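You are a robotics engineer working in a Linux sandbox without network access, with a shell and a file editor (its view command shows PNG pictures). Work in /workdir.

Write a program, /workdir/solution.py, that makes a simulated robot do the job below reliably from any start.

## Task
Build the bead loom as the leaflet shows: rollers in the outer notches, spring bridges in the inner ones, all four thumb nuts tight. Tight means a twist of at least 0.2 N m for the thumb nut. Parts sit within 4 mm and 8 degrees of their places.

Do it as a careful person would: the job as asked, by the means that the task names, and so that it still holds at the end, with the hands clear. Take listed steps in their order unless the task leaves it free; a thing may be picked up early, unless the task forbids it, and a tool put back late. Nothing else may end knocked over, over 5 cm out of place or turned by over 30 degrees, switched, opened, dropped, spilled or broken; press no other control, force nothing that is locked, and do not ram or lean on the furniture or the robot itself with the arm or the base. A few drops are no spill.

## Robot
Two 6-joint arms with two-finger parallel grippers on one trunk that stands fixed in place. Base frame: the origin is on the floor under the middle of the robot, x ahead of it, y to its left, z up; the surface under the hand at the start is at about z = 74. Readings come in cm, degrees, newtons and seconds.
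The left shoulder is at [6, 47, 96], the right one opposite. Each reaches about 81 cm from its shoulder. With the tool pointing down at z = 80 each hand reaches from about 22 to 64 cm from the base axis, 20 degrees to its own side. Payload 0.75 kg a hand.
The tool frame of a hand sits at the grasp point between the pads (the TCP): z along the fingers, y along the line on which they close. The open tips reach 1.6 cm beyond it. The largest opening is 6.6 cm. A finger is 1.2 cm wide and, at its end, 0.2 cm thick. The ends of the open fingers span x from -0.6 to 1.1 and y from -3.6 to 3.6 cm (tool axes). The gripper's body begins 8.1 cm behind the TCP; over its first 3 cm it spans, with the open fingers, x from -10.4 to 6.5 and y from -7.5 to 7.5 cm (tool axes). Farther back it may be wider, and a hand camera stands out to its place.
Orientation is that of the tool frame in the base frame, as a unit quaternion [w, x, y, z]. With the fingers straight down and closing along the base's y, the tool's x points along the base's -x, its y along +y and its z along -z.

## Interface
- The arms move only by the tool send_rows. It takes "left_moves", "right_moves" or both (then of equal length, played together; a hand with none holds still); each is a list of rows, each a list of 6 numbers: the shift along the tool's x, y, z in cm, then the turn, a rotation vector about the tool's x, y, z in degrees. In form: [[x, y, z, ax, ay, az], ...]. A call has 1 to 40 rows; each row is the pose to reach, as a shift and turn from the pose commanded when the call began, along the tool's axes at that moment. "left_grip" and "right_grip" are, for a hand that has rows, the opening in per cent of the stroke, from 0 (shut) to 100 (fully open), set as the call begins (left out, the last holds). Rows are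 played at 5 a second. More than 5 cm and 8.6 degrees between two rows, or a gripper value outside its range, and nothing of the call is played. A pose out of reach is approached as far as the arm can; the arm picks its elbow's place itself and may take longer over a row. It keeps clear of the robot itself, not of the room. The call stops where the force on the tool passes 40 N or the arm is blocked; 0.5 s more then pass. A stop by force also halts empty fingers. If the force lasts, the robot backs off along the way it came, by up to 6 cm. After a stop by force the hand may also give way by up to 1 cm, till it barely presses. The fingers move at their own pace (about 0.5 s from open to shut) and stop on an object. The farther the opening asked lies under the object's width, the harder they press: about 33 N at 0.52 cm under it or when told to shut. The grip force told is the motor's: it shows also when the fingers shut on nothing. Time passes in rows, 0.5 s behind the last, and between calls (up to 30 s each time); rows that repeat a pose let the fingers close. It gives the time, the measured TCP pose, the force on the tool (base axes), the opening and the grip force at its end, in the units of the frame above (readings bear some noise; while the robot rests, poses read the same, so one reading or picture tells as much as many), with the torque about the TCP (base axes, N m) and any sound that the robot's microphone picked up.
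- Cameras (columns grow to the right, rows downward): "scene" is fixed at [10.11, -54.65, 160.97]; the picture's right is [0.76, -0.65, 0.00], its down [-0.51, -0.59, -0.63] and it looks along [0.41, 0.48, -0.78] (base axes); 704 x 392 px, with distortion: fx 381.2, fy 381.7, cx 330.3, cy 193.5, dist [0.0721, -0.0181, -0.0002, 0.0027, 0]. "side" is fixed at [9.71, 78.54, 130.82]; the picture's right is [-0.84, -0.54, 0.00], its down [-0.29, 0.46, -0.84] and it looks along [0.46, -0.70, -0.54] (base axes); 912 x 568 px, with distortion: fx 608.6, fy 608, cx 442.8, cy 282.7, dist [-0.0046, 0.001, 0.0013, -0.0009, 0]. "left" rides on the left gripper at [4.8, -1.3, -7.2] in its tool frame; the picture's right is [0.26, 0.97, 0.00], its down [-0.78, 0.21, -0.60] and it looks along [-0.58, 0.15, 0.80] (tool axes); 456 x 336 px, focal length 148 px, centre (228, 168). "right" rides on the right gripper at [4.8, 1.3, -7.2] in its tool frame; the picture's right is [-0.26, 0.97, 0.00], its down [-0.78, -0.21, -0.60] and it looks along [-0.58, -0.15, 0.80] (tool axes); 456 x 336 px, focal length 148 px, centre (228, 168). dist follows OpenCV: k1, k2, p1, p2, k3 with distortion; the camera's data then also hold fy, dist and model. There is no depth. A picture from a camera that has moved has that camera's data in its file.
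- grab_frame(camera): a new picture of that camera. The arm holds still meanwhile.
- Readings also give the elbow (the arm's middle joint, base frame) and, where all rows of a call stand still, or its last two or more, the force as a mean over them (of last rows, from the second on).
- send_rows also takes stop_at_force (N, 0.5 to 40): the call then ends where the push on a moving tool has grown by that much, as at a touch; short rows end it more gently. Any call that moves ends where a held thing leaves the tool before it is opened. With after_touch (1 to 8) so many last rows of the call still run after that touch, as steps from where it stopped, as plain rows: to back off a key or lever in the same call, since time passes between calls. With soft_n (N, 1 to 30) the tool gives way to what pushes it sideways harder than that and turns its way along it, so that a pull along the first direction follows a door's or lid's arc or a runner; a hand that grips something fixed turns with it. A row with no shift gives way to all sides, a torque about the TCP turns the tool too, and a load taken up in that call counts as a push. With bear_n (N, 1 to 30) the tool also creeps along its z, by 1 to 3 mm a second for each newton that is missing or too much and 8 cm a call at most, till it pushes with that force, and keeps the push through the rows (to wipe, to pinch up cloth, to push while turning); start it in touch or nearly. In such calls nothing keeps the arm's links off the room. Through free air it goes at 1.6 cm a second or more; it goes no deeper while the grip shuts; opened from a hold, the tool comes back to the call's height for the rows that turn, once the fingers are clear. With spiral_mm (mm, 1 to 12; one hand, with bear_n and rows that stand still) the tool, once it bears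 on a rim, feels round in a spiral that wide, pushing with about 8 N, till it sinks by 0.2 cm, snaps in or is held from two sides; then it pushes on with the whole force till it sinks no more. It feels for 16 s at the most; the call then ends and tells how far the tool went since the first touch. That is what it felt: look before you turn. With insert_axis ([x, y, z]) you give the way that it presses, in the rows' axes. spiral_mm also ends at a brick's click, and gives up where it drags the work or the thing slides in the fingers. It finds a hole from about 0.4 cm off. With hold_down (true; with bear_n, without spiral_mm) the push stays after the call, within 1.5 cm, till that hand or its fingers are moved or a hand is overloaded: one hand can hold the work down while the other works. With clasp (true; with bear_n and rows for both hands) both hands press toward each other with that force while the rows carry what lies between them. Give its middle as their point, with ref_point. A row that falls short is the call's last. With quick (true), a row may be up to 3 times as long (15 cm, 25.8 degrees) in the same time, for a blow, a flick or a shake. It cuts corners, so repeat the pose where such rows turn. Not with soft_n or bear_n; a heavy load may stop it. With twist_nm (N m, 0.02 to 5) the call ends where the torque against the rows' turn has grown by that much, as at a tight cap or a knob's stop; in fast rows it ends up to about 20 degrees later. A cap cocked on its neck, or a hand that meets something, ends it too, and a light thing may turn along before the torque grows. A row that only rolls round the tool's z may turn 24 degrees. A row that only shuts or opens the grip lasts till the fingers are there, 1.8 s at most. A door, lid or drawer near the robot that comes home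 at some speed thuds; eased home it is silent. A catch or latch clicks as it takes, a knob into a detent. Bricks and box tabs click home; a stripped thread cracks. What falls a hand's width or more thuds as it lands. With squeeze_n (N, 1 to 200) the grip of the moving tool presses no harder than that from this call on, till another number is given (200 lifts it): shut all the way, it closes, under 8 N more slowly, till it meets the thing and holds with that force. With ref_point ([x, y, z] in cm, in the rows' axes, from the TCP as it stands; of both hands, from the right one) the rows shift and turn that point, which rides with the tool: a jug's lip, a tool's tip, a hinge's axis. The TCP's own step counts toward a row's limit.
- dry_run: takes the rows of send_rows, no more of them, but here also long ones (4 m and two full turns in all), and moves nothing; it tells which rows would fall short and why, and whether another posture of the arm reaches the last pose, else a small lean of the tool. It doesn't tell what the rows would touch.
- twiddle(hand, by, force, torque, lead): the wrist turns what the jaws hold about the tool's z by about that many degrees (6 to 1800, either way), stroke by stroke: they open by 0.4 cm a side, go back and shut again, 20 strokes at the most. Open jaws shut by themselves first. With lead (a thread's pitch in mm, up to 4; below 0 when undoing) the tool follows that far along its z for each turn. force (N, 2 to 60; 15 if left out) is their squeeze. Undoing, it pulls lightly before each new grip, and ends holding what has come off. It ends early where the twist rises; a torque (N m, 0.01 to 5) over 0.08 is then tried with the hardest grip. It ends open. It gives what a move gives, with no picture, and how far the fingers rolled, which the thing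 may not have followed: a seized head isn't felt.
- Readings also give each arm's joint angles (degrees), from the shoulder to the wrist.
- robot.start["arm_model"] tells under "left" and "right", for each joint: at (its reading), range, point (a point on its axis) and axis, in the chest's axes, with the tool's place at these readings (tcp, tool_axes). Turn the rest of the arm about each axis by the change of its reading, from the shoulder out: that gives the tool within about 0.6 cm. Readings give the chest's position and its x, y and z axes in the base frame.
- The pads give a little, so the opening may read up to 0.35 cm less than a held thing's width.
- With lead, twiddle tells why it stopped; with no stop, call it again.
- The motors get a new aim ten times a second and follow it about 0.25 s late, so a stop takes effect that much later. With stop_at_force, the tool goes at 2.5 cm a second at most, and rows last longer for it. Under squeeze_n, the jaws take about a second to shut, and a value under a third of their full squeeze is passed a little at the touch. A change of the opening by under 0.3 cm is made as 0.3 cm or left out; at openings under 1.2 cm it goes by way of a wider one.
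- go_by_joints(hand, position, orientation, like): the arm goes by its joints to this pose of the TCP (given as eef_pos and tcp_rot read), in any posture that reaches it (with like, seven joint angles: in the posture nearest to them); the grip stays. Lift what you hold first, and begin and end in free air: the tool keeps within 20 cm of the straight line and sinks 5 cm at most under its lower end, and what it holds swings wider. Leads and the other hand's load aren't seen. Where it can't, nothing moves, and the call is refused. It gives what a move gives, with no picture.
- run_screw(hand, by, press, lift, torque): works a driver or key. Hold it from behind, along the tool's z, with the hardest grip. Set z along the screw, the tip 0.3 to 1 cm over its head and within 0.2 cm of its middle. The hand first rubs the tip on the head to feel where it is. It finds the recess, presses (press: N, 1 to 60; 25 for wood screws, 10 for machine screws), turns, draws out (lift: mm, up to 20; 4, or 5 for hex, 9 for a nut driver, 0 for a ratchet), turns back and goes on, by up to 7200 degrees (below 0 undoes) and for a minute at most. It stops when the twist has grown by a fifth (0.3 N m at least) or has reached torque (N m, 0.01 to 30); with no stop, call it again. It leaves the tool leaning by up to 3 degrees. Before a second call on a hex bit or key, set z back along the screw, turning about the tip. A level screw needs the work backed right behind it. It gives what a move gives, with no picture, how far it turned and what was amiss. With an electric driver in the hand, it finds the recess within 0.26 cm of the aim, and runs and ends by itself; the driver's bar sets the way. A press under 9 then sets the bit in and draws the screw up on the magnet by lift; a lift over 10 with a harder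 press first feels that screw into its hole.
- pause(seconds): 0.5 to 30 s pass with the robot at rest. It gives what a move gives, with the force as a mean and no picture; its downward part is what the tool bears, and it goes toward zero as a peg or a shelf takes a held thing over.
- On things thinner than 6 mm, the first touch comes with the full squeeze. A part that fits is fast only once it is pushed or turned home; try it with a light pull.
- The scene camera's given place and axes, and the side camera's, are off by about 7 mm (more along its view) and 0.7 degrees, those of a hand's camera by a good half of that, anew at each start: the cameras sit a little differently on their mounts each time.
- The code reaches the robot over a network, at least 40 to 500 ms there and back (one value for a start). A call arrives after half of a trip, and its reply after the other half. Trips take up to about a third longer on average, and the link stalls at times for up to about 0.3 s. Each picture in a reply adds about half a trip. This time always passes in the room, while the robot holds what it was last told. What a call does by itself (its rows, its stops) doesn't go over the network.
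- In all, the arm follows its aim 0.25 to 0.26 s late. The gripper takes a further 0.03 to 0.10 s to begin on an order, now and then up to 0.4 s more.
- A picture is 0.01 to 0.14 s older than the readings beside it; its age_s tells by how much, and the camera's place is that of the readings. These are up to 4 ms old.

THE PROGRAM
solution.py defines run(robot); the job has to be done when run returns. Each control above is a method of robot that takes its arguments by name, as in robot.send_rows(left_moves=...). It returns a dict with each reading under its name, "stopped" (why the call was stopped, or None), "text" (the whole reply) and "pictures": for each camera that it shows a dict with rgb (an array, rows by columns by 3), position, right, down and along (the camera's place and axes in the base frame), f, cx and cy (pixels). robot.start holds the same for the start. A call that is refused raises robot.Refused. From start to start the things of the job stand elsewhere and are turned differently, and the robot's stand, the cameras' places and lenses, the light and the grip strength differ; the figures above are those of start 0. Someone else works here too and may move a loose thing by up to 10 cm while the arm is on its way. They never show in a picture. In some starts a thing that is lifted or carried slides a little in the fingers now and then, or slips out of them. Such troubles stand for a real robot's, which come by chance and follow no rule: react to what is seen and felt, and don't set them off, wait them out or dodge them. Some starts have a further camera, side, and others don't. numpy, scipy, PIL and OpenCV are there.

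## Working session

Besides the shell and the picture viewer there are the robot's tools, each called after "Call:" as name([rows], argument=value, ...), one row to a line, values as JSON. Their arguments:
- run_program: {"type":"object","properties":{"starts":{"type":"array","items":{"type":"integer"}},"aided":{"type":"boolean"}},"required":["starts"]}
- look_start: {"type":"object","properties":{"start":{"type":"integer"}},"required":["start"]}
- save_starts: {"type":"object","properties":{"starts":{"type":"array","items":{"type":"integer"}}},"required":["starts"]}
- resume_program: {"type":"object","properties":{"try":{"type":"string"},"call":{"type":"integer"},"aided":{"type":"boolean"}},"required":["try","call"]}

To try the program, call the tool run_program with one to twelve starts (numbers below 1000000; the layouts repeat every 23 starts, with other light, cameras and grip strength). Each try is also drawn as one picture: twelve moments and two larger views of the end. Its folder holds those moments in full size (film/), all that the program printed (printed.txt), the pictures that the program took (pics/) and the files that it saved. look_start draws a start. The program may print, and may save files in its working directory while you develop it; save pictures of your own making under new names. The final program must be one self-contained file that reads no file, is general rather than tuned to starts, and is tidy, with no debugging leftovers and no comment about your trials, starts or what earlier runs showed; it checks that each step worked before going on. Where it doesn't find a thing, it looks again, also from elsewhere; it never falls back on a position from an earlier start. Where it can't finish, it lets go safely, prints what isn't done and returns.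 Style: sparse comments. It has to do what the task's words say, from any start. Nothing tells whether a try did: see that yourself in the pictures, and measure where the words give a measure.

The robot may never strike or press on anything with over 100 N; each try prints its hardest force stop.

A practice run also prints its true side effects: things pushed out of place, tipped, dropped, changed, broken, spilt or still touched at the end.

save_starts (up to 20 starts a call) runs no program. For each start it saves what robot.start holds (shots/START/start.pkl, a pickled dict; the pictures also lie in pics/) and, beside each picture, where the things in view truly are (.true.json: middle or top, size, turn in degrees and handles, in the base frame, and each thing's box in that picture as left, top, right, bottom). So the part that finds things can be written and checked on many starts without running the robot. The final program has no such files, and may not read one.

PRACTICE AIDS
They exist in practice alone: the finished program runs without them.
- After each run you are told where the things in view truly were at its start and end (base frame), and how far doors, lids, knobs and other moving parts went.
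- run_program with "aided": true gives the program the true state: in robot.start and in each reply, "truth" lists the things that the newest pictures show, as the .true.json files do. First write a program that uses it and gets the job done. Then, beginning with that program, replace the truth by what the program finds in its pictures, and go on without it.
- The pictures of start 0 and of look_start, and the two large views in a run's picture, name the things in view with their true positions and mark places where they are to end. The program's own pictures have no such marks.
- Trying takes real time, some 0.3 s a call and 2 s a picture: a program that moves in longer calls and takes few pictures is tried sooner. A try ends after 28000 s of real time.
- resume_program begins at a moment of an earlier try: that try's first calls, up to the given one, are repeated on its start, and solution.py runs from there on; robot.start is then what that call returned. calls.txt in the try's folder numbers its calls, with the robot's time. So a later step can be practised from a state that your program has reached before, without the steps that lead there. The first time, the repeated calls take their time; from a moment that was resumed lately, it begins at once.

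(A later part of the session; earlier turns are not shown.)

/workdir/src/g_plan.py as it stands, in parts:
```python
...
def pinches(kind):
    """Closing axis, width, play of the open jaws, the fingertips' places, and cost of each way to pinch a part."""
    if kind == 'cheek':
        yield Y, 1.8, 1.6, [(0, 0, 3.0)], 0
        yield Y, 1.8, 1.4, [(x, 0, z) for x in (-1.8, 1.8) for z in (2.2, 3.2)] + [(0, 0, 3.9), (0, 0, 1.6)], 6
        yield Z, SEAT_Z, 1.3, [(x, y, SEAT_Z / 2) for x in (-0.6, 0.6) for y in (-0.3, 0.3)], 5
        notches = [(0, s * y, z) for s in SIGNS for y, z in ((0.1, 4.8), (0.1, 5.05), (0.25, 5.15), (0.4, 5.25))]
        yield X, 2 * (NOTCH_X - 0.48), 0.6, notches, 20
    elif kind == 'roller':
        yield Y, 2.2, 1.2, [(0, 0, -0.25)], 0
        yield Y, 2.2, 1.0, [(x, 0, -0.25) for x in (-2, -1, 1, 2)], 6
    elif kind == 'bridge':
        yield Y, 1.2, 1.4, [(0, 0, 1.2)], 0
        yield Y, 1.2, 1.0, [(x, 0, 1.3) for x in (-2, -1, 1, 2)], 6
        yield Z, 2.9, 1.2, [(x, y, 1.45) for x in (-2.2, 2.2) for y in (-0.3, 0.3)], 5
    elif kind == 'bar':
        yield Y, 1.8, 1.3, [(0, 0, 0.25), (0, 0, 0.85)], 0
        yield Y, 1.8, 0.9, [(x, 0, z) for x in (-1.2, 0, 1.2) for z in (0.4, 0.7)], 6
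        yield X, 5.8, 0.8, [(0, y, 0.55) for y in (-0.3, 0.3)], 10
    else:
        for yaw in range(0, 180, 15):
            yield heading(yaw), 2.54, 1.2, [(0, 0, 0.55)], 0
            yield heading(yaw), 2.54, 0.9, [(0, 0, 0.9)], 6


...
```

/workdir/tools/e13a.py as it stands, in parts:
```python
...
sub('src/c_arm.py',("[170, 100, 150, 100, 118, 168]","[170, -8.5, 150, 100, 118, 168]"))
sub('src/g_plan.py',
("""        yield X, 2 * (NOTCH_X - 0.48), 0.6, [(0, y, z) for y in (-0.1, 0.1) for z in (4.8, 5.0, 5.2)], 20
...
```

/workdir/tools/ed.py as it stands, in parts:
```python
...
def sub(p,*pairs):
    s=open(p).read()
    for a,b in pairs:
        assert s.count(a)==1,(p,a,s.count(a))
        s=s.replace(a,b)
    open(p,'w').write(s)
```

```bash
cd /workdir && cat src/h_motion.py src/m_run.py && cat exp/dev.py | head -150
```

```text
# ---------------------------------------------------------------- moving the arms

class Arm(Chain):
    """Moves the tool to true poses, leading each joint's command through its friction."""

    FRICTION = np.array([0.14, 0.76, 0.3, 0.1, 0.1, 0.1])

    def __init__(self, link, name):
        super().__init__(link.state, name)
        self.link, self.fix = link, np.zeros(6)
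        self.held = self.grasp = self.origin = None
        self.lose_track()

    def read(self, what):
        return self.link.state[f'{self.name}_{what}']

    def reading(self):
        return reading_of(self.link.state, self.name)

    def tool(self):
        T = self.true(self.reading())
        return screw(T, self.fix, T[:3, 3])

    def wanted(self, T):
        return self.aim(screw(T, -self.fix, T[:3, 3]))

    def home(self):
        return pose([32, 40 * self.side, 98], downward(0))

    def within_reach(self, T):
        toward = unit((self.shoulder - T[:3, 3]) * [1, 1, 0])
        for _ in range(80):
            if self.joints(self.wanted(T))[2] >= self.LIMITS[0, 2] - 4:
                break
            T = shifted(T, 0.25 * toward)
        return T

    def error(self, T, point=TIP):
        return apply(self.tool(), point) - apply(T, point)

    def settle(self, T, across, point=TIP, tries=3, upward=0.25):
        """Goes to a pose, and again till this point of the tool is that near its place."""
        for _ in range(tries):
            self.go(T, pace=1.0, hold=0)
            error = self.error(T, point)
            if np.hypot(*error[:2]) < across and abs(error[2]) < upward:
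                break

    def ease(self):
        """Takes the lead out of the command, so that the joints don't creep on."""
        self.lead = np.zeros(6)
        self.link.play({self: [self.reading()] * 2}, hold=0, free=False)

    def rise(self, height, pace=1.5, **options):
        self.go(self.within_reach(shifted(self.tool(), height * Z)), pace=pace, hold=0, **options)

    def grip(self, opening):
        self.stay(1, **self.jaws(opening))

    def jaws(self, opening):
        return {} if opening is None else {self.name + '_grip': float(np.clip(100 * opening / OPEN, 0, 100))}

    def stay(self, rows, **options):
        reply = self.link.call('send_rows', **{self.name + '_moves': [[0.0] * 6] * rows}, **options)
        if reply['stopped'] or 'bear_n' in options:
            self.lose_track()
        return reply

    def twist(self):
        """The torque against a clockwise roll."""
        return -self.reading()[:3, 2] @ self.read('wrist_torque')

    def roll(self, by, step, sink=0.0, hold=0, **options):
        """Turns the tool about its own axis in rows of this many degrees, sinking along it."""
        n = int(abs(by) / step) + 1
        rows = [[0, 0, float(sink * t), 0, 0, float(by * t)] for t in np.minimum(np.arange(1, n + hold + 1) / n, 1)]
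        reply = self.link.call('send_rows', **{self.name + '_moves': rows}, **options)
        self.command = self.joints(self.forward(self.command) @ pose(sink * Z, rot(Z * by)))
        if reply['stopped']:
            self.lose_track()
        return reply

    def line(self, A, B, pace):
        """Poses from A to B, easing in and out, with the wrist rolling the way that it can."""
        first, last = self.joints(A)[5], self.joints(B)[5]
        span = max(np.linalg.norm(B[:3, 3] - A[:3, 3]) / pace, angle(A[:3, 2], B[:3, 2]) / 6, abs(last - first) / 6)
        n = int(span + 1) + 2 * (span > 2)
        speed = np.minimum(np.minimum(np.arange(n), np.arange(n)[::-1]) + 1, 3)
        poses = [A]
        for t in np.cumsum(speed) / speed.sum():
            T = (1 - t) * A + t * B
            T = pose(T[:3, 3], frame(poses[-1][:3, 1], T[:3, 2]))
            roll = (1 - t) * first + t * last - self.joints(T)[5]
            poses.append(T @ pose(R=rot(Z * roll)))
        return poses[1:]

    def go(self, *targets, pace=3.5, grip=None, **options):
        """Goes through these true poses in straight lines."""
        path = [self.reading()]
        for T in targets:
            path += self.line(path[-1], self.wanted(T), pace)
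        self.link.play({self: path}, **self.jaws(grip), **options)

    def commands(self, path):
        """The joint commands that take the arm along these readings."""
        q, out = self.joints(np.array(path)), [self.command]
        for before, want in zip(q, q[1:]):
            self.lead = np.clip(self.lead + (want - before) * self.FRICTION / 0.1, -self.FRICTION, self.FRICTION)
            step = want + self.lead + self.sag - out[-1]
            shift, turn = gap(self.forward(out[-1]), self.forward(out[-1] + step))
            n = int(max(shift / 4.6, turn / 8.0)) + 1
            out += list(out[-1] + np.outer(np.arange(1, n + 1) / n, step))
        return out

    def arrive(self, origin, command, free):
        """Learns from where the arm has come to rest how its joints stick and, in free air, how they sag."""
        now, before = self.joints(self.reading()), self.joints(origin)
        rest, way = command - self.sag - now, now - before
        moved = (np.abs(self.lead) == self.FRICTION) & ((np.abs(way) > 1) | (way * np.sign(self.lead) > 0.12))
        self.command, self.lead = command, np.where(moved, self.lead, np.clip(rest, -self.FRICTION, self.FRICTION))
        if free:
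            gain = 1.0 if self.lost or np.abs(way).max() > 12 else 0.45
            sag = self.sag + gain * (rest - self.lead)
            self.sag, self.lost = np.clip(sag, -3, 3), False
            self.command = command + self.sag - sag

    def lags(self, command, slack):
        shift, turn = gap(self.forward(command - self.sag), self.reading())
        return max(shift, turn / 2.5) > slack

    def lose_track(self):
        """After a call in which the robot chose the command itself."""
        self.command, self.lead, self.sag, self.lost = self.joints(self.reading()), np.zeros(6), np.zeros(6), True


class Link:
    """The robot, with its latest readings."""

    def __init__(self, robot):
        self.robot, self.state = robot, dict(robot.start)

    def call(self, control, **arguments):
        try:
            reply = getattr(self.robot, control)(**arguments)
        except self.robot.Refused as refusal:
            raise Trouble(f'the robot refused a call: {refusal}') from refusal
        self.state.update(reply)
        return reply

    def play(self, paths, hold=1, free=True, **options):
        """Takes each arm along its path of readings; free says that the tools end touching nothing."""
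        courses = {arm: arm.commands(path) for arm, path in paths.items()}
        length = max(map(len, courses.values())) + hold
        for i in range(0, length - 1, 40):
            for arm, course in courses.items():
                origin, *poses = map(arm.forward, (course + course[-1:] * length)[:length][i:i + 41])
                steps = [inv(origin) @ T for T in poses]
                options[arm.name + '_moves'] = [np.r_[T[:3, 3], rotvec(T)].tolist() for T in steps]
            reply = self.call('send_rows', **options)
            slack = 1.3 if 'out of reach' in reply['text'] else 3.0 if free else np.inf
            if reply['stopped'] or any(arm.lags(course[:i + 41][-1], slack) for arm, course in courses.items()):
                for arm in paths:
                    arm.lose_track()
                if 'stop_at_force' in options:
                    return
                raise Trouble('the hand did not get there: ' + (reply['stopped'] or 'it fell short'))
        for arm, path in paths.items():
            arm.arrive(path[0], courses[arm][-1], free)

    # ---- the whole job

    def next_seat(self):
        return next((s for s in self.seats if not s.part or s.kind == 'nut' and not s.tight), None)

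    def uncovered(self, seat):
        """Whether no part of a later step lies on this seat's part."""
        later = {'cheek': ('roller', 'bridge', 'bar'), 'roller': ('bar',), 'bridge': ('bar',), 'bar': ('nut',), 'nut': ()}
        return not any(s.part and s.kind in later[seat.kind] and np.hypot(*(s.T - seat.T)[:2, 3]) < 6 for s in self.seats)

    def review(self):
        """Surveys the table anew, checks the parts that could still be taken out, and seeks lost ones on their seats."""
        self.survey()
        scene, kind = self.scene, self.next_seat().kind
        for seat in self.seats:
            views = nearest_views(scene.views, apply(scene.base.T, seat.T[:3, 3]), 3)
            if seat.part and self.uncovered(seat) and not seat.tight:
                self.check_seat(seat, views)
            elif seat in self.open_seats(kind) and scene.lacks(kind):
                seat.part = Body(kind, shifted(seat.T, seat.rest * Z), scene.base)
                scene.parts.append(seat.part)
                self.check_seat(seat, views, 0.5)

    def free_hand(self, arm, blindly):
        """Puts down what a hand holds, and lifts the hand clear."""
        part = arm.held
        if part and blindly:
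            arm.rise(TABLE - part.centre()[2], pace=0.5, free=False, stop_at_force=12)
            self.release(arm)
        elif part:
            arm.rise(np.clip(SAFE + 3 - part.centre()[2], 0, 10))
            self.check_grip(arm)
            places = self.spare_places(arm, part)
            if arm.origin[2, 2] > 0.99 and arm.origin[2, 3] < TABLE + 1:
                places.append(Place(arm.origin, 80))
            for spot in self.scene.free_spots(part.shape.radius + 1, part)[::3]:
                as_held = downward(bearing(spot - arm.shoulder)) @ part.T[:3, :3]
                places.append(Place(self.scene.resting(part.kind, as_held, spot), 400 + 2 * abs(spot[0] - 48)))
            place = best_plan(self.scene, arm, part, places, [])[2]
            if not place:
                raise Trouble(f'there is nowhere to put the {part.kind}')
            self.set_down(arm, place.T)
        elif arm.read('opening') < OPEN - 0.5:
            arm.grip(max(arm.read('opening') + 0.8, 2.5))
        if arm.tool()[2, 3] < SAFE + 1:
            arm.rise(SAFE + 2 - arm.tool()[2, 3])

    def free_hands(self):
        for arm in sorted(self.arms, key=lambda a: bool(a.held)):
            for blindly in (False, False, True, True):
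                try:
                    self.free_hand(arm, blindly)
                    self.park(arm)
                    break
                except Trouble as trouble:
                    print('Again:', trouble)

    def step(self, seat):
        if not self.base_is_placed() and self.base_moves < 10:
            self.move_base()
        elif seat.part:
            self.tighten(seat)
        else:
            self.fit_part(seat.kind)

    def build(self):
        """Works through the seats in the leaflet's order; after a setback it frees the hands and looks again."""
        setbacks, look_first = collections.Counter(), True
        for _ in range(130):
            seat, progress = self.next_seat(), sum(bool(s.part) + s.tight for s in self.seats)
            if not seat or setbacks[progress] > 8:
                break
            try:
                if look_first:
                    self.review()
                    look_first = False
                else:
                    self.step(seat)
                    look_first = seat.kind == 'bar' and not self.open_seats('bar')
            except (Trouble, ValueError) as trouble:
                print('Again:', trouble)
                setbacks[progress] += 1
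                look_first = True
                self.free_hands()

    def report(self):
        missing = collections.Counter(s.kind for s in self.seats if not s.part)
        left = [f'{n} {kind}(s) not in place' for kind, n in missing.items()]
        loose = sum(s.kind == 'nut' and not s.tight for s in self.seats)
        left += [f'{loose} nut(s) not tight'] * (loose > 0)
        return 'Not done: ' + ', '.join(left) if left else 'The loom is built and all four nuts are tight.'


def run(robot):
    job = Job(robot)
    try:
        job.build()
    finally:
        job.free_hands()
        print(job.report())


# ======== development logging
import pickle, sys, time, traceback
np.set_printoptions(precision=2,suppress=True,linewidth=250)
LOG=[];DEV={'n':0,'truth':[],'tr':[],'tw':[]};OUT=open('dev.txt','w')
NAMES={'loom base':'base','loom cheek':'cheek','warp roller':'roller','spring bridge':'bridge','clamp bar':'bar','thumb nut':'nut'}
CAP=4000
class Cap(Exception): pass
def say(*a): print('[%d %.0fs]'%(DEV['n'],DEV['job'].link.state['clock']),*a,file=OUT,flush=True)
def snap(job,view):
    if job.scene is None: return None
    return [(b.kind,b.pose(view).copy(),'held' if isinstance(b.on,Chain) else 'seat' if b.on else '') for b in job.scene.bodies()]
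def true_seat(job,part):
    T=DEV['truth'];b=[t for t in T if t['name']=='loom base'];c=[t for t in T if NAMES.get(t['name'])==part.kind]
    if not b or not c: return None
    B=pose([*b[0]['centre'][:2],TABLE],rot(Z*b[0]['yaw']));B=B@pose(R=rot(Z*(180*(B[:3,0]@job.scene.base.T[:3,0]<0))));want=apply(inv(job.scene.base.T),part.centre())
    t=min(c,key=lambda t:np.linalg.norm(apply(inv(B),t['centre'])-want));return apply(inv(B),t['centre'])-want,(t['yaw']-b[0]['yaw']+45)%90-45,t['tilt']
def _wrap(cls,name):
    def deco(f):
        old=getattr(cls,name);setattr(cls,name,lambda s,*a,**k:f(old,s,*a,**k))
    return deco
@_wrap(Link,'call')
def _(old,s,control,**k):
    if s.state['clock']>CAP: raise Cap
    r=old(s,control,**k);DEV['n']+=1;DEV['last']=r
    if control=='grab_frame': DEV['truth']=r.get('truth') or []
    extra=' / '.join(l for l in r['text'].split('\n') if 'reach' in l or not l.startswith(('left','right','chest','clock')))
    if control!='grab_frame' and (r['stopped'] or control!='send_rows' or extra and not(extra.startswith('stops so') and '/' not in extra)): say('  >',control,{a:b for a,b in k.items() if 'moves' not in a and 'axis' not in a},'|',extra)
    return r
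@_wrap(Worker,'__init__')
def _(old,s,robot): DEV['job']=s;old(s,robot)
@_wrap(Worker,'picture')
def _(old,s,arm):
    v=old(s,arm);r=DEV['last'];p=dict(r['pictures'][arm.name]);data=cv2.imencode('.png',p['rgb'])[1].tobytes();fn='pics%d.bin'%(len(LOG)//110)
    with open(fn,'ab') as f: p['rgb']=(fn,f.tell(),len(data));f.write(data)
    v.entry=dict(n=DEV['n'],cam=arm.name,pic=p,truth=pickle.dumps(r.get('truth')),state={k:x for k,x in s.link.state.items() if k not in('pictures','truth','text')});LOG.append(v.entry);return v
def keep(job,v): v.entry.update(tool=v.tool.copy(),mount=v.arm.mount,slack=v.arm.slack.copy(),bodies=snap(job,v))
@_wrap(Worker,'survey')
def _(old,s,*a):
    old(s,*a)
    for v in s.scene.views:
        if 'tool' not in v.entry: keep(s,v);v.entry['survey']=1
    say('survey',len(s.scene.parts),'base',s.base_state(),'stretch %.1f'%s.base_stretch(s.base_state()),'front',s.scene.front,[t['centre'][:2]+[t['yaw']] for t in DEV['truth'] if 'base' in t['name']],*[a.slack[:6].round(1) for a in s.arms])
@_wrap(Worker,'look')
def _(old,s,arm,*a,**k):
    v=old(s,arm,*a,**k);keep(s,v);DEV['view']=v;return v
@_wrap(Scene,'update')
def _(old,s,v):
    T=s.base.T;ok=old(s,v);f,l=v.support(s.base,s.bodies())
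    if not ok or gap(T,s.base.T)[0]>.5 or f<.5*l-10: say('   base',ok,np.round(gap(T,s.base.T),2),'support',round(f),round(l))
    if not ok: keep(DEV['job'],v)
    return ok
@_wrap(Worker,'inspect')
def _(old,s,arm,part,*a):
    T=part.T;DEV.pop('view',0)
    try: return old(s,arm,part,*a)
    finally:
        if 'view' in DEV: keep(s,DEV['view']);say('inspect',part.kind,part.centre(),'up',part.T[2,:3],'moved',np.round(gap(T,part.T),2),'fix',arm.fix)
_refit=refit_held
def refit_held(part,view,trust):
    T=part.T;_refit(part,view,trust);f=view.support(part,[]);a,b=view.fill(part,[])
    if part.T is not T or f[0]<.5*f[1]: say('  held',offset(T,part.T,part.shape.middle),'support',np.round(f,0),'fill %.2f'%(a/(b+1e-6)),'open',view.opening)
@_wrap(Worker,'take')
def _(old,s,arm,part,g):
    say('take',arm.name,part.kind,'tilt %.0f'%tilt(part.T@g.T),'cost',g.cost,'w',g.width,'q',arm.joints(part.T@g.T).round());old(s,arm,part,g)
@_wrap(Worker,'set_down')
def _(old,s,arm,T): say('set_down',T[:3,3],T[2,:3],'tilt %.0f'%tilt(T@inv(arm.held.T)));old(s,arm,T)
@_wrap(Job,'misfit')
def _(old,s,part,local):
    e=old(s,part,local);arm=part.on
    if isinstance(arm,Chain) and DEV.get('mf')!=DEV['n']: DEV['mf']=DEV['n'];say('    misfit',e,'F',arm.read('wrist_force'))
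    return e
@_wrap(Job,'check_seat')
def _(old,s,seat,v,*a):
    part=seat.part;t=true_seat(s,part);old(s,seat,v,*a)
    if a and part in s.scene.parts: say('ADOPTED',seat.kind,seat.T[:2,3],t)
    if not a and (len(v)==2 or not seat.part): say('SEATED' if seat.part else 'UNSEATED',seat.kind,seat.T[:2,3],'truth',t)
@_wrap(Job,'seen_pose')
def _(old,s,part,views):
    T,sh=old(s,part,views);o=offset(part.T,T,part.shape.middle)
    if len(views)==2 or .05<sh<.5 or o[2]>.25 and sh>.1: say('   seen',part.kind,o,'%.2f'%sh,np.round(views[0].support(part,s.scene.bodies())) if views else '')
    return T,sh
@_wrap(Job,'free_hands')
def _(old,s):
    e=sys.exc_info()[1]
    if e: say('TROUBLE',e if isinstance(e,Trouble) else traceback.format_exc());DEV['tr'].append(str(e)[:40])
    old(s)
@_wrap(Arm,'arrive')
def _(old,s,origin,command,free):
    old(s,origin,command,free);d,a=gap(s.forward(command),s.reading())
    if d>2.5 or a>5 and free: say('   LAG',s.name,round(d,1),round(a,1),'cmd',command.round(),'now',s.joints(s.reading()).round(),'sag',s.sag.round(1))
@_wrap(Arm,'twist')
def _(old,s): t=old(s);DEV['tw'].append(round(float(t),2));return t
@_wrap(Job,'tighten')
def _(old,s,seat):
    DEV['tw']=[];b=s.base_state()
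    try: old(s,seat)
    finally: say('NUT',seat.T[:2,3],seat.tight,DEV['tw'],'base moved',s.base_state()-b,'truth',true_seat(s,seat.part))
@_wrap(Worker,'hand_over')
def _(old,s,arm,place):
    o=s.other(arm);say('HANDOVER',place.T[:3,3],'q',arm.joints(place.T@inv(arm.held.T)).round(),o.joints(place.T@place.grasp.T).round(),'gap %.1f'%hand_gap(inv(arm.held.T),arm.grasp.opening,place.grasp.T,place.grasp.opening));old(s,arm,place)
@_wrap(Worker,'close_on')
def _(old,s,arm,part,g):
    try: old(s,arm,part,g)
    finally:
        if abs(arm.read('opening')-g.width+.1)>.12: say('  closed at',arm.read('opening'),'for',g.width)
@_wrap(Worker,'shove')
def _(old,s,arm,part):
    def mv(a,*t,**k): Worker.move(s,a,*t,**k);say('    push err',a.error(t[-1]),'F',a.read('wrist_force'))
    T=part.T;s.move=mv
    try: r=old(s,arm,part)
    finally: del s.move
    say('SHOVE',r,part.kind,offset(T,part.T,part.shape.middle));return r
@_wrap(Link,'play')
def _(old,s,paths,*a,**k):
    o=[x.read('opening') for x in paths]
    try: old(s,paths,*a,**k)
    finally:
        if len(paths)>1: say('DRAG',[len(p) for p in paths.values()],o,[(x.read('opening'),x.read('wrist_force'),round(float(tilt(x.tool())))) for x in paths])
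CHECK={}
def checkpoint(J):
    S=J.scene;B=S.bodies()
    CHECK[DEV['n']]=dict(bodies=[(b.kind,b.T,b.on is S.base) for b in B],seats=[(B.index(s.part) if s.part in B else None,s.tight) for s in J.seats],front=S.front,corner=S.corner,leaflet=S.leaflet.T,
        field=zlib.compress(np.clip(S.field*4,-120,120).round().astype(np.int8).tobytes()),shape=S.field.shape,arms=[{k:getattr(a,k) for k in('slack','mount','sag','fix','command','lead','lost')} for a in J.arms])
    CHECK[DEV['n']]=pickle.dumps((CHECK[DEV['n']],{k:v for k,v in J.link.state.items() if k in('arm_model','chest position')}));say('checkpoint')
for _n in('fit_part','tighten','move_base'):
    if hasattr(Job,_n):
        @_wrap(Job,_n)
        def _(old,s,*a):
            if not any(x.held for x in s.arms): checkpoint(s)
            return old(s,*a)
def restore(J):
    c,_=pickle.loads(base64.b85decode(RESUME[1]));DEV['n']=RESUME[0];S=J.scene=Scene.__new__(Scene);B=[Body(k,T) for k,T,_ in c['bodies']];S.base,S.mats,S.parts,S.views=B[0],B[1:3],B[3:],[]
    for b,(_,_,on) in zip(B,c['bodies']): b.on=S.base if on else None
    for s,(i,t) in zip(J.seats,c['seats']): s.part,s.tight=i and B[i],t
    S.leaflet=Body('leaflet',c['leaflet']);S.front,S.corner,S.field=c['front'],c['corner'],np.frombuffer(zlib.decompress(c['field']),np.int8).reshape(c['shape'])/4
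    for a,d in zip(J.arms,c['arms']): vars(a).update(d)
@_wrap(Job,'__init__')
def _(old,s,robot):
    if 'RESUME' in globals():
        for k,v in pickle.loads(base64.b85decode(RESUME[1]))[1].items(): robot.start.setdefault(k,v)
    old(s,robot)
    if 'RESUME' in globals():
        restore(s);s.review=lambda:vars(s).pop('review')
_run=run
def run(robot):
    try: _run(robot)
    except Cap: print('CAP')
    except Exception: traceback.print_exc(file=OUT);print(traceback.format_exc()[-300:])
```

```bash
cd /workdir && rm -rf src_ctx13 && cp -r src src_ctx13 && cat tools/ed.py && cat > tools/p1.py <<'EOF'
from ed import *
sub('src/g_plan.py',("""        yield Y, 2.2, 1.2, [(0, 0, -0.25)], 0
        yield Y, 2.2, 1.0, [(x, 0, -0.25) for x in (-2, -1, 1, 2)], 6
""","""        yield Y, 2.2, 1.2, [(0, 0, -0.75)], 0
        yield Y, 2.2, 1.0, [(x, 0, -0.75) for x in (-2, -1, 1, 2)], 6
        yield Y, 2.2, 1.1, [(x, 0, -0.3) for x in (-1.5, 0, 1.5)], 14
"""))
EOF
cd tools && python3 p1.py; cd ..; grep -n "roller" src/*.py | cut -c1-170; cat tools/t_roll.py; cat tools/t_pl.py; cat tools/off.py
```

```text
import os
os.chdir('/workdir')
def sub(p,*pairs):
    s=open(p).read()
    for a,b in pairs:
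        assert s.count(a)==1,(p,a,s.count(a))
        s=s.replace(a,b)
    open(p,'w').write(s)
src/b_shapes.py:101:COUNTS = {'cheek': 4, 'roller': 2, 'bridge': 2, 'bar': 4, 'nut': 4}
src/b_shapes.py:118:    'roller': Shape(rods=[(0, (0, 0, 0), 1.1, 3.7), (0, (0, 0, 0), 0.39, 6.0)]),
src/d_net.py:5:CLASSES = ['other', 'table', 'mat', 'leaflet', 'base', 'cheek', 'roller', 'bridge', 'bar', 'nut', 'finger']
src/f_scene.py:7:RESTS = {'cheek': [UPRIGHT, ON_SIDE, ON_END, UPSIDE_DOWN], 'roller': [UPRIGHT], 'bridge': [UPRIGHT, ON_SIDE],
src/f_scene.py:10:STAGES = {'cheek': [UPRIGHT, ON_END, ON_SIDE], 'roller': [UPRIGHT], 'bridge': [UPRIGHT], 'bar': [UPRIGHT],
src/f_scene.py:60:        """The rails for a roller on the outer side of each mat."""
src/f_scene.py:112:        up = R[2] * [0, 1, 1] if body.kind == 'roller' else max(np.r_[np.eye(3), -np.eye(3)], key=R[2].dot)
src/f_scene.py:183:            G = grid(*AREA, [TABLE + MAT / 2 + SHAPES[kind].middle[2] + (kind == 'roller')])[:, :, 0]
src/g_plan.py:42:    elif kind == 'roller':
src/j_build.py:9:HURDLES = {'cheek': [(STUD_TOP - POCKET, 0), (PLATE - POCKET, 0)], 'roller': [(1.45, 0), (0.5, 0)],
src/j_build.py:13:ASKEW = {'cheek': [5 * Y, 10 * Z, 22 * Z, 40 * Z, 70 * Z], 'roller': [5 * Y, 5 * Z], 'bridge': [5 * Y, 8 * X],
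src/j_build.py:32:            + [Seat('roller', s * (STUD_X + NOTCH_X), 0, POCKET + NOTCH_Z + 0.39) for s in SIGNS]
src/k_seat.py:61:            return error[2] < rest + spare and (np.hypot(*error[3:5]) < 4 or kind in ('roller', 'nut'))
src/m_run.py:9:        later = {'cheek': ('roller', 'bridge', 'bar'), 'roller': ('bar',), 'bridge': ('bar',), 'bar': ('nut',), 'nut': ()}
from off import *
kind=sys.argv[1]
for d in sorted(glob.glob('../runs/0[123][258]_*')):
    if d[8:11] not in('018','022','035') or not os.path.exists(d+'/log.pkl'): continue
    log=pickle.load(open(d+'/log.pkl','rb'));txt=open(d+'/dev.txt').read();line='';last=-9
    slips=[int(l[1:].split()[0]) for l in txt.split('\n') if 'left the tool' in l]
    for e in log:
        h=[T for k,T,s in (e.get('bodies') or []) if s=='held' and k==kind]
        if h:
            p=(inv(e['tool'])@h[0])[:3,3]
            if e['n']-last>12: line+='\n  %d:'%e['n']
            line+=' z%.2f o%.2f'%(p[2],e['state'][e['cam']+'_opening']);last=e['n']
            if e['n']+1 in slips: line+=' SLIP'
    print(d[8:],line.replace('\n',' |'))
from off import *
log=load('../runs/'+sys.argv[1]);J=job_of(log);k=int(sys.argv[2]);es=[e for e in log if e.get('survey')][20*k:20*k+20];S=scene_of(J,es)
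b=min(S.loose(),key=lambda b:np.linalg.norm(b.centre()[:2]-eval(sys.argv[3])));print(b.kind,b.centre(),rotvec(b.T),{k:len(grasps(k)) for k in COUNTS})
S.parts=[p for p in S.parts if p is b or p.kind!=b.kind or p.on]
for a in J.arms:
    t=time.process_time();c,g,p=J.plan(a,b);print(a.name,c,'cpu',time.process_time()-t)
    if g:
        T=b.T@g.T;print(' w',g.width,'gc',g.cost,'tilt',tilt(T),'bank',T[2,1],'tip',apply(g.T,TIP),'spare',spare_room(S,T,g.opening,b,b.T),grasp_crowding(S,b,g),a.joints(T).round());print(' place',p.T[:3,3],p.T[2,:3],p.seat,p.grasp,p.cost)
"""offline job from a run's log"""
import os; os.environ.setdefault('OPENBLAS_NUM_THREADS','1')
from lib import *
exec(compile(''.join(open(f).read() for f in sorted(glob.glob('/workdir/src/[h-y]_*.py'))),'h-y','exec'))
WEIGHTS=open(os.environ.get('NET','/workdir/nets/net.txt')).read()
class Pic(dict):
    def __getitem__(s,k):
        x=dict.__getitem__(s,k)
        if k!='rgb': return x
        with open(s.d+'/'+x[0],'rb') as f: f.seek(x[1]);return cv2.imdecode(np.frombuffer(f.read(x[2]),np.uint8),1)
def load(d):
    log=pickle.load(open(d+'/log.pkl','rb'))
    for e in log:
        if isinstance(e.get('truth'),bytes): e['truth']=pickle.loads(e['truth'])
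        if isinstance(e['pic']['rgb'],tuple): e['pic']=Pic(e['pic']);e['pic'].d=d
        elif isinstance(e['pic']['rgb'],bytes): e['pic']['rgb']=cv2.imdecode(np.frombuffer(e['pic']['rgb'],np.uint8),1)
    return log
class Fake:
    def __init__(s,st): s.start=st
def job_of(log,i=0):
    return Job(Fake(log[i]['state']))
def view_of(J,e,fitted=True):
    arm=J.arms[e['cam']=='right'];J.link.state=dict(e['state'])
    if 'mount' in e: arm.mount,arm.slack=e['mount'],e['slack']
    v=View(e['pic'],arm,arm.reading(),arm.read('opening'),J.segment(e['pic']['rgb']));v.e=e
    if fitted and 'tool' in e: v.tool=e['tool']
    return v
def bodies_of(e): return [Body(k,T) for k,T,_ in e['bodies']]
def scene_of(J,es):
    """the logged scene of these survey entries"""
    S=Scene.__new__(Scene);S.views=[view_of(J,e) for e in es];B=bodies_of(es[-1]);S.base,S.mats,S.parts=B[0],B[1:3],B[3:]
    for b,(k,T,st) in zip(B,es[-1]['bodies']):
        if st=='seat':
            b.on,b.T=S.base,inv(S.base.T)@T;min([s for s in J.seats if s.kind==k],key=lambda s:gap(s.T,b.T)[0]).part=b
    S.map_clutter();J.scene=S;return S
```

```bash
cd /workdir && cat src/k_seat.py src/l_nut.py; for r in 168 172; do echo == $r; grep -v -e LAG -e checkpoint -e "push err" runs/036_start$r/dev.txt | grep -n -B4 -A2 TROUBLE | cut -c1-200 | head -70; done
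```

```text
    # ---- seating a part

    def misfit(self, part, local):
        """Shift and turn of a part from a place on the base, in the base's axes."""
        return offset(local, inv(self.scene.base.T) @ part.pose(), part.shape.middle)

    def insert(self, arm, seat, local):
        """Lowers the held part into its seat, hurdle by hurdle; where it catches, it backs up and tries anew."""
        part, kind = arm.held, seat.kind
        hurdles, rest, planned = seat.hurdles, seat.rest, part.T
        sx, sy, _ = np.sign(seat.T[:3, 3])
        foot, tries = apply(inv(local), seat.T[:3, 3]), collections.Counter()

        def at(height, turn=0, shift=0 * Z):
            motion = np.r_[shift + height * Z, turn * (-sx * sy * Z if sy else Y)]
            return self.scene.base.T @ screw(local, motion, seat.T[:3, 3]) @ inv(part.T)

        def height():
            return self.misfit(part, local)[2] + 0.7 * part.shape.high[0] * max(abs(part.pose()[2, 0]) - 0.04, 0)

        def look(trust=0.12):
            self.look(arm, trust)
            slide, swing = gap(inv(planned), inv(part.T))
            if swing > 25 or slide > 0.8 and crowding(self.scene, at(0), arm.read('opening'), part, at(0) @ part.T) > 99:
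                raise Trouble(f'the {kind} has shifted in the fingers')

        def hover(over, turn, shift, across=0.07):
            look()
            arm.settle(at(over, turn, shift), across, apply(part.T, foot), 4)

        def push(level, turn, shift):
            for depth in (0.5, 0.85):
                self.move(arm, at(max(level - depth, 0.15 - 0.6 * depth), turn, shift), pace=0.25, free=False)
                if height() < level - 0.3:
                    return True
            return False

        def wiggle(goal, turn):
            self.move(arm, *[at(goal, turn + t, r * heading(a)) for a, r, t in WIGGLE], at(goal, turn), free=False)

        def slip_in(level, bank, attempt):
            # Banked, the lower edges of a bridge's tabs slide across till they catch on the notches' far walls.
            side = (-1) ** attempt
            course = [(-0.45, bank, -0.35), (-0.6, bank, 0.75), (-0.9, 0, 0.5), (-0.9, 0, -0.1)]
            self.move(arm, at(level + 0.55, side * bank, -0.35 * side * X), pace=0.5)
            hover(level + 0.4, side * bank, -0.35 * side * X, 0.12)
            self.move(arm, *[at(level + z, side * t, side * x * X) for z, t, x in course], pace=0.12, free=False)
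            look()

        def seek():
            arm.stay(2, bear_n=6, spiral_mm=4, insert_axis=(-arm.tool()[2, :3]).tolist())

        def press_home(spare):
            for depth in (0.35, 0.8, 1.25):
                self.move(arm, at(rest - depth), pace=0.25, free=False)
                if height() > rest - depth + 0.17:
                    break
            look()
            error = self.misfit(part, local)
            return error[2] < rest + spare and (np.hypot(*error[3:5]) < 4 or kind in ('roller', 'nut'))

        def sit_down():
            # A bar tends to rest just over its seat, where the stud's thread ends.
            if press_home(0.12 if kind == 'bar' else 0.25):
                return True
            if kind == 'bar' and height() < 0.7:
                seek()
            else:
                wiggle(rest - 0.15, 0)
            return press_home(0.27)

        def pass_hurdle(level, turn, attempt):
            entry = level == hurdles[0][0]
            shift = 0.12 * heading(130 * attempt) if attempt > 1 else 0.08 * sy * Y * attempt * (turn != 0)
            if entry or attempt:
                self.move(arm, at(level + 0.45, turn, shift), pace=0.5)
                hover(level + 0.35, turn, shift)
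            else:
                self.move(arm, at(level + 0.3, turn, shift), pace=1.0, free=False, hold=0)
            if push(level, turn, shift):
                return
            if not (entry and sy):
                wiggle(max(level - 0.55, -0.15), turn)
                look()
            if sy and turn <= 0 and -0.27 < height() - level < 0.35:
                seek()
            if np.hypot(*arm.read('wrist_force')[:2]) > 17:
                raise Trouble(f'the {kind} binds')
            look()

        self.travel(arm, arm.within_reach(at(hurdles[0][0] + 1.6)))
        look()
        while True:
            level, turn = next((h for h in hurdles if height() > h[0] - 0.27), (0, 0))
            if tries[level] > 3:
                raise Trouble(f'the {kind} does not go into its seat')
            if level:
                (slip_in if turn and not sy else pass_hurdle)(level, turn, tries[level])
            elif sit_down():
                break
            else:
                self.move(arm, shifted(arm.tool(), 0.6 * Z), pace=0.5)
                look(0.04)
            tries[level] += 1
        arm.ease()
        self.release(arm)
        part.on, part.T, seat.part = self.scene.base, shifted(local, rest * Z), part
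        hold = arm.tool()
        arm.rise(3)
        self.check_seat(seat, [self.overlook(arm, hold, roll) for roll in (0, 80)])

    def seen_pose(self, part, views):
        """Where the views show a seated part, as it should lie or caught higher, and the share of it that is there."""
        others, middle = [b for b in self.scene.bodies() if b is not part], apply(part.T, part.shape.middle)
        guesses = [(lift, 0 * Z) for lift in (0, 0.45, 0.85, 1.35)]
        guesses += [(0.5, s * turn) for s in SIGNS for turn in ASKEW[part.kind]]
        results = []
        for lift, turn in guesses:
            body = Body(part.kind, screw(part.T, np.r_[lift * Z, part.T[:3, :3] @ turn], middle), part.on)
            play = 6 if turn[2] else 3
            prior = (body.T, [0.12, 0.12, 0.08 + 0.1 * lift, play / 2, play / 2, play], np.eye(3))
            adjust(views, [body], {body: prior}, [play, 3, 2], others, play=0)
            found, length = np.sum([v.support(body, others) for v in views], 0)
            there, visible = np.sum([v.fill(body, others) for v in views], 0)
            share = (there + 0.3 * 0.05) / (visible + 0.05)
            results.append((found + (0.3 * share - 0.65 - 0.12 * (lift > 0)) * length, body.T, share))
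        return max(results, key=lambda r: r[0])[1:]

    def check_seat(self, seat, views, least=0.12):
        """Counts a part as loose again unless it sits in its seat."""
        part = seat.part
        T, share = self.seen_pose(part, views)
        error = offset(part.T, T, part.shape.middle)
        if share < least:
            seat.part = None
            self.scene.parts.remove(part)
        elif error[2] > 0.3 and not seat.threaded or part.kind == 'bar' and abs(error[5]) > 4.5:
            seat.part, part.on, part.T = None, None, self.scene.base.T @ T

    # ---- tightening a nut

    def tighten(self, seat):
        """Runs a nut down stroke by stroke, then twists it home in small steps."""
        nut, stud = seat.part, seat.T[:3, 3] * [1, 1, 0]
        arm = self.owner(seat)

        def over(height, pad=0.08):
            tips = max(nut.T[2, 3] + 0.75, NUT_GRIP) + height
            T = pose(apply(self.scene.base.T, stud + (tips + TIP[2]) * Z), downward(0))
            return T @ pose(R=rot(Z * (-STROKE / 2 - arm.joints(arm.wanted(T))[5]))) @ pose(-pad * X)

        def sunk(by):
            nut.T = shifted(nut.T, max(-by, NUT_Z - nut.T[2, 3]) * Z)

        def let_go():
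            arm.grip(NUT_OPENING)
            arm.rise(0.7)
            arm.roll(-STROKE / 2 - arm.joints(arm.reading())[5], 24)

        def regrip(pad):
            for lower in (0, 0.12, 0.24):
                self.look(arm, need_base=False)
                arm.settle(over(-lower, pad), 0.12, TIP[2] * Z, 4, 0.16)
                arm.ease()
                arm.grip(0)
                if 2.1 < arm.read('opening') < 2.8:
                    return
                sunk(0.2)
                let_go()
            raise Trouble('the fingers did not close on the nut')

        def twist_home():
            regrip(0.2)
            twists = [0]
            while len(twists) < 16 and max(twists) < 0.34:
                arm.roll(3, 3, hold=3)
                twists.append(arm.twist() - friction)
            let_go()
            return max(twists)

        self.park(self.other(arm))
        self.travel(arm, arm.within_reach(over(2.5)), NUT_OPENING + 0.4)
        self.look(arm)
        arm.settle(over(1.2), 0.12, TIP[2] * Z)
        idle, peaks, seat.threaded = [], [0], True
        for _ in range(11):
            regrip(0.08)
            stopped = arm.roll(STROKE, 14, PITCH * STROKE / 360, twist_nm=0.15)['stopped']
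            if not stopped and arm.read('opening') > 2.1:
                idle.append(arm.twist())
                sunk(PITCH * STROKE / 360)
            let_go()
            if stopped or len(idle) > 8:
                friction = max(np.median(idle), 0) if idle else 0.05
                peaks = [twist_home()]
                if peaks[0] > 0.14 or not stopped:
                    break
        while 0.14 < max(peaks) < (0.3 if len(peaks) < 3 else 0.24) and len(peaks) < 5:
            peaks.append(twist_home())
        sunk(THREAD)
        T, share = self.seen_pose(nut, [self.overlook(arm, over(-1.5), roll) for roll in (0, 90)])
        down = share > 0.12 and T[2, 3] < NUT_Z + 0.35
        seat.threaded, seat.tight = down or max(peaks) > 0.14, down and max(peaks) > 0.21
        if not seat.tight:
            raise Trouble('the nut is not tight on its bar')
== 168
43-[237 466s] SEATED cheek [-10.    4.8] truth (array([ 0.02, -0.03, -0.05]), 0.0, 0)
44-[243 480s] inspect cheek [76.49 22.61 76.73] up [-0.  0.  1.] moved [0.3  0.88] fix [-0.2   0.11 -0.11  0.57  0.04  0.04]
45-[243 480s] take left cheek tilt 63 cost 30 w 1.8 q [-12.  -9.  34. -79.  27. 105.]
46-[246 486s]   > send_rows {} | left hand out of reach, approached as far as the arm can: row 4 (row 4: joint 2 at its end (1 is at the shoulder); short by 0.5 cm and 0.0 degrees)
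47:[246 486s] TROUBLE the hand did not get there: it fell short
48-[292 572s] survey 16 base [ 36.78  -6.55 -77.82] stretch 55.1 front 29.0 [[36.8, -6.3, 103.0]] [ 0.1  0.3 -0.3 -2.  -1.6  3.6] [-0.8  0.5 -0.6  1.2  1.3  0.5]
49-[297 594s] inspect cheek [76.53 22.5  76.74] up [-0. -0.  1.] moved [  0.34 178.91] fix [-0.15  0.08 -0.06  0.55  0.   -0.07]
50-[297 594s] take left cheek tilt 63 cost 30 w 1.8 q [-12.  -8.  33. -78.  27. 105.]
51-[300 600s]   > send_rows {} | left hand out of reach, approached as far as the arm can: row 5 (row 5: joint 2 at its end (1 is at the shoulder); short by 0.4 cm and 0.0 degrees)
52:[300 600s] TROUBLE the hand did not get there: it fell short
53-[346 685s] survey 16 base [ 36.77  -6.49 -77.81] stretch 55.1 front 29.0 [[36.8, -6.3, 103.0]] [ 0.1  0.1 -0.2 -2.1 -1.7  3.7] [-0.7  0.5 -0.6  1.3  1.1  0.5]
54-[351 706s] inspect cheek [76.51 22.6  76.73] up [-0. -0.  1.] moved [  0.32 178.82] fix [-0.18  0.06 -0.05  0.42  0.01 -0.15]
--
170-[751 1421s] SEATED nut [10.  -4.8] truth (array([12.54,  3.59, -8.2 ]), -19.0, 0)
171-[756 1436s] inspect nut [45.21 14.49 75.49] up [ 0.   -0.01  1.  ] moved [0.13 0.41] fix [-0.05 -0.16 -0.07 -0.23 -0.28 -0.11]
172-[756 1436s] take left nut tilt 0 cost 0 w 2.54 q [-40. -34.  66.  -0.  57.   6.]
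173-[761 1446s]   > send_rows {} | stopped in row 5 (left hand): the held thing left the tool; the commanded pose is now the measured one
174:[761 1446s] TROUBLE the hand did not get there: stopped in row 5 (left hand): the held thing left the tool; the commanded pose is now the measured one
175-[806 1534s] survey 16 base [ 36.9   -6.92 -77.86] stretch 55.5 front 30.0 [[37.0, -6.7, 102.0]] [ 0.2  0.1 -0.2 -2.1 -1.6  3.8] [-0.6  0.2 -0.1  1.1  0.9  0.7]
176-[806 1534s]    seen bar [-0.01  0.   -0.03 -0.22 -0.28 -0.53] 0.46 [32. 50.]
--
201-[955 1799s] inspect nut [56.51  4.12 74.66] up [-0.01  0.    1.  ] moved [0.16 0.74] fix [-0.11 -0.2  -0.03 -0.07 -0.2   0.06]
202-[955 1799s] take left nut tilt 19 cost 0 w 2.54 q [-40. -11.  24.  -3.  57.   8.]
203-[963 1809s]   held [-0.1  -0.    0.31 -0.02 -0.05  0.01] support [38. 46.] fill 1.00 open 2.41
204-[964 1813s]   > send_rows {} | heard: thud / stopped in row 10 (left hand): the held thing left the tool; the commanded pose is now the measured one
205:[964 1813s] TROUBLE the nut has slipped out
206-[1008 1895s] survey 16 base [ 36.53  -5.37 -80.64] stretch 54.5 front 29.0 [[36.6, -5.2, 100.0]] [ 0.1 -0.3  0.3 -2.  -1.9  3.5] [-0.7  0.4 -0.2  1.3  0.8  0.2]
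207-[1013 1913s] inspect nut [49.15  3.35 74.62] up [-0. -0.  1.] moved [ 0.09 59.81] fix [-0.26 -0.1   0.04 -0.18  0.14  0.08]
== 172
151-[572 905s]    seen nut [-0.01 -0.11  0.06  0.18  0.   -0.  ] 0.97 [13. 44.]
152-[572 905s] SEATED nut [10.   4.8] truth (array([-0.03,  0.05,  0.  ]), 29.0, 0)
153-[576 918s] inspect nut [44.23 44.   75.53] up [0. 0. 1.] moved [0.1  0.71] fix [-0.09 -0.15 -0.11 -0.03  0.24 -0.05]
154-[576 918s] take left nut tilt 0 cost 0 w 2.54 q [ -4. -52. 102.   0.  40. -95.]
155:[588 930s] TROUBLE the nut is jammed between the rails
156-[633 1001s] survey 16 base [34.37  5.18 90.98] stretch 54.7 front 26.0 [[33.6, 6.0, 92.0]] [ 0.5 -0.  -0.5 -4.7 -3.8 -2.9] [-0.5  0.5 -0.2 -1.9  0.3  3. ]
157-[637 1018s] inspect nut [ 36.17 -32.88  74.77] up [-0.01  0.04  1.  ] moved [0.12 1.72] fix [ 0.07 -0.02  0.   -0.12  0.21 -0.  ]
--
172-[848 1331s] inspect nut [44.45 43.87 75.51] up [ 0.01 -0.    1.  ] moved [0.18 0.15] fix [-0.04 -0.19 -0.17 -0.08  0.18 -0.21]
173-[863 1358s] inspect nut [44.73 44.02 75.5 ] up [-0.  0.  1.] moved [ 0.32 91.76] fix [-0.21 -0.24 -0.23 -0.18  0.15  0.22]
174-[863 1358s] take left nut tilt 0 cost 0 w 2.54 q [ -4. -51. 100.  -0.  41. -96.]
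175-[867 1369s]   closed at 2.58 for 2.54
176:[872 1374s] TROUBLE the nut is jammed between the rails
177-[917 1445s] survey 16 base [33.3   4.61 87.32] stretch 53.0 front 26.0 [[32.5, 5.4, 88.0]] [ 0.5 -0.1 -0.5 -4.6 -3.8 -2.9] [-0.5  0.5 -0.3 -2.   0.4  3. ]
178-[921 1460s] inspect nut [44.88 44.26 75.51] up [-0. -0.  1.] moved [0.05 0.75] fix [-0.13 -0.06 -0.24 -0.25  0.11 -0.26]
179-[937 1488s] inspect nut [45.36 44.45 75.5 ] up [-0.01  0.01  1.  ] moved [  0.52 173.99] fix [-0.19  0.02 -0.24  0.08  0.16  0.99]
180-[937 1488s] take left nut tilt 1 cost 0 w 2.54 q [ -4. -50.  99.   1.  40.  95.]
181-[943 1503s]   > send_rows {} | stopped in row 5 (left hand): the held thing left the tool; the commanded pose is now the measured one
182:[943 1503s] TROUBLE the hand did not get there: stopped in row 5 (left hand): the held thing left the tool; the commanded pose is now the measured one
183-[988 1579s] survey 16 base [33.25  4.7  87.35] stretch 53.1 front 25.0 [[32.5, 5.4, 88.0]] [ 0.5 -0.1 -0.1 -4.6 -4.3 -2.8] [-0.4  0.6 -0.5 -2.   0.5  3.1]
184-[992 1601s] inspect nut [46.5  44.4  75.52] up [-0.01 -0.02  1.  ] moved [  1.59 111.27] fix [-0.06  0.04 -0.2   0.09  0.24  0.14]
185-[1006 1628s] inspect nut [46.58 44.34 75.5 ] up [-0.  0.  1.] moved [0.11 1.04] fix [-0.18 -0.05 -0.15  0.11  0.54 -0.36]
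186:[1006 1628s] TROUBLE the nut is no longer where it was
187-[1050 1700s] survey 16 base [33.24  4.56 87.22] stretch 52.9 front 26.0 [[32.5, 5.4, 88.0]] [ 0.4  0.1 -0.7 -4.7 -3.7 -2.8] [-0.4  0.3 -0.2 -2.   0.6  3.3]
188-[1051 1715s]   > send_rows {} | left hand out of reach, approached as far as the arm can: row 15 (row 15: joint 5 at its end (1 is at the shoulder); short by 0.9 cm and 3.0 degrees)
189:[1051 1715s] TROUBLE the hand did not get there: it fell short
190-[1094 1782s] survey 16 base [33.28  4.62 87.33] stretch 53.0 front 26.0 [[32.5, 5.4, 88.0]] [ 0.5 -0.1 -0.5 -4.6 -3.8 -2.9] [-0.5  0.4 -0.3 -2.   0.5  3.1]
191-[1097 1800s]   > send_rows {'left_grip': 100.0} | left hand out of reach, approached as far as the arm can: row 8 (row 8: joint 5 at its end (1 is at the shoulder); short by 0.3 cm and 3.0 degrees
192-[1097 1800s] inspect nut [47.82 44.12 76.06] up [-1.  0. -0.] moved [0.1  2.19] fix [ 0.08 -0.34 -0.37  0.18 -0.19  0.25]
193:[1097 1800s] TROUBLE the hand did not get there: it fell short
194-[1098 1801s]   > send_rows {} | left hand out of reach, approached as far as the arm can: row 3 (row 3: joint 5 at its end (1 is at the shoulder); short by 1.2 cm and 0.0 degrees)
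195-[1099 1802s]   > send_rows {} | left hand out of reach, approached as far as the arm can: row 1 (row 1: joint 5 at its end (1 is at the shoulder); short by 1.0 cm and 0.0 degrees)
--
199-[1147 1886s] take left nut tilt 9 cost 2.0254456327623127 w 2.54 q [ -3. -42.  82.  -2.  59.  -9.]
200-[1157 1900s]   held [-0.2  -0.   -0.26  0.01 16.23  0.3 ] support [34. 48.] fill 1.00 open 2.46
201-[1157 1900s] HANDOVER [42.  6. 91.] q [-31. -50.  91. -91.  52. -55.] [ 48. -37.  48.  30.  54. -54.] gap -0.7
202-[1171 1933s]   closed at 3.74 for 2.54
203:[1171 1933s] TROUBLE the fingers did not close on the nut
204-[1174 1940s] set_down [50.   26.8  76.05] [-1.  0.  0.] tilt 6
205-[1225 2025s] survey 16 base [33.29  4.58 87.34] stretch 53.0 front 26.0 [[32.5, 5.4, 88.0]] [ 0.5  0.  -0.6 -4.7 -3.8 -2.9] [-0.5  0.4 -0.2 -2.   0.4  3. ]
```

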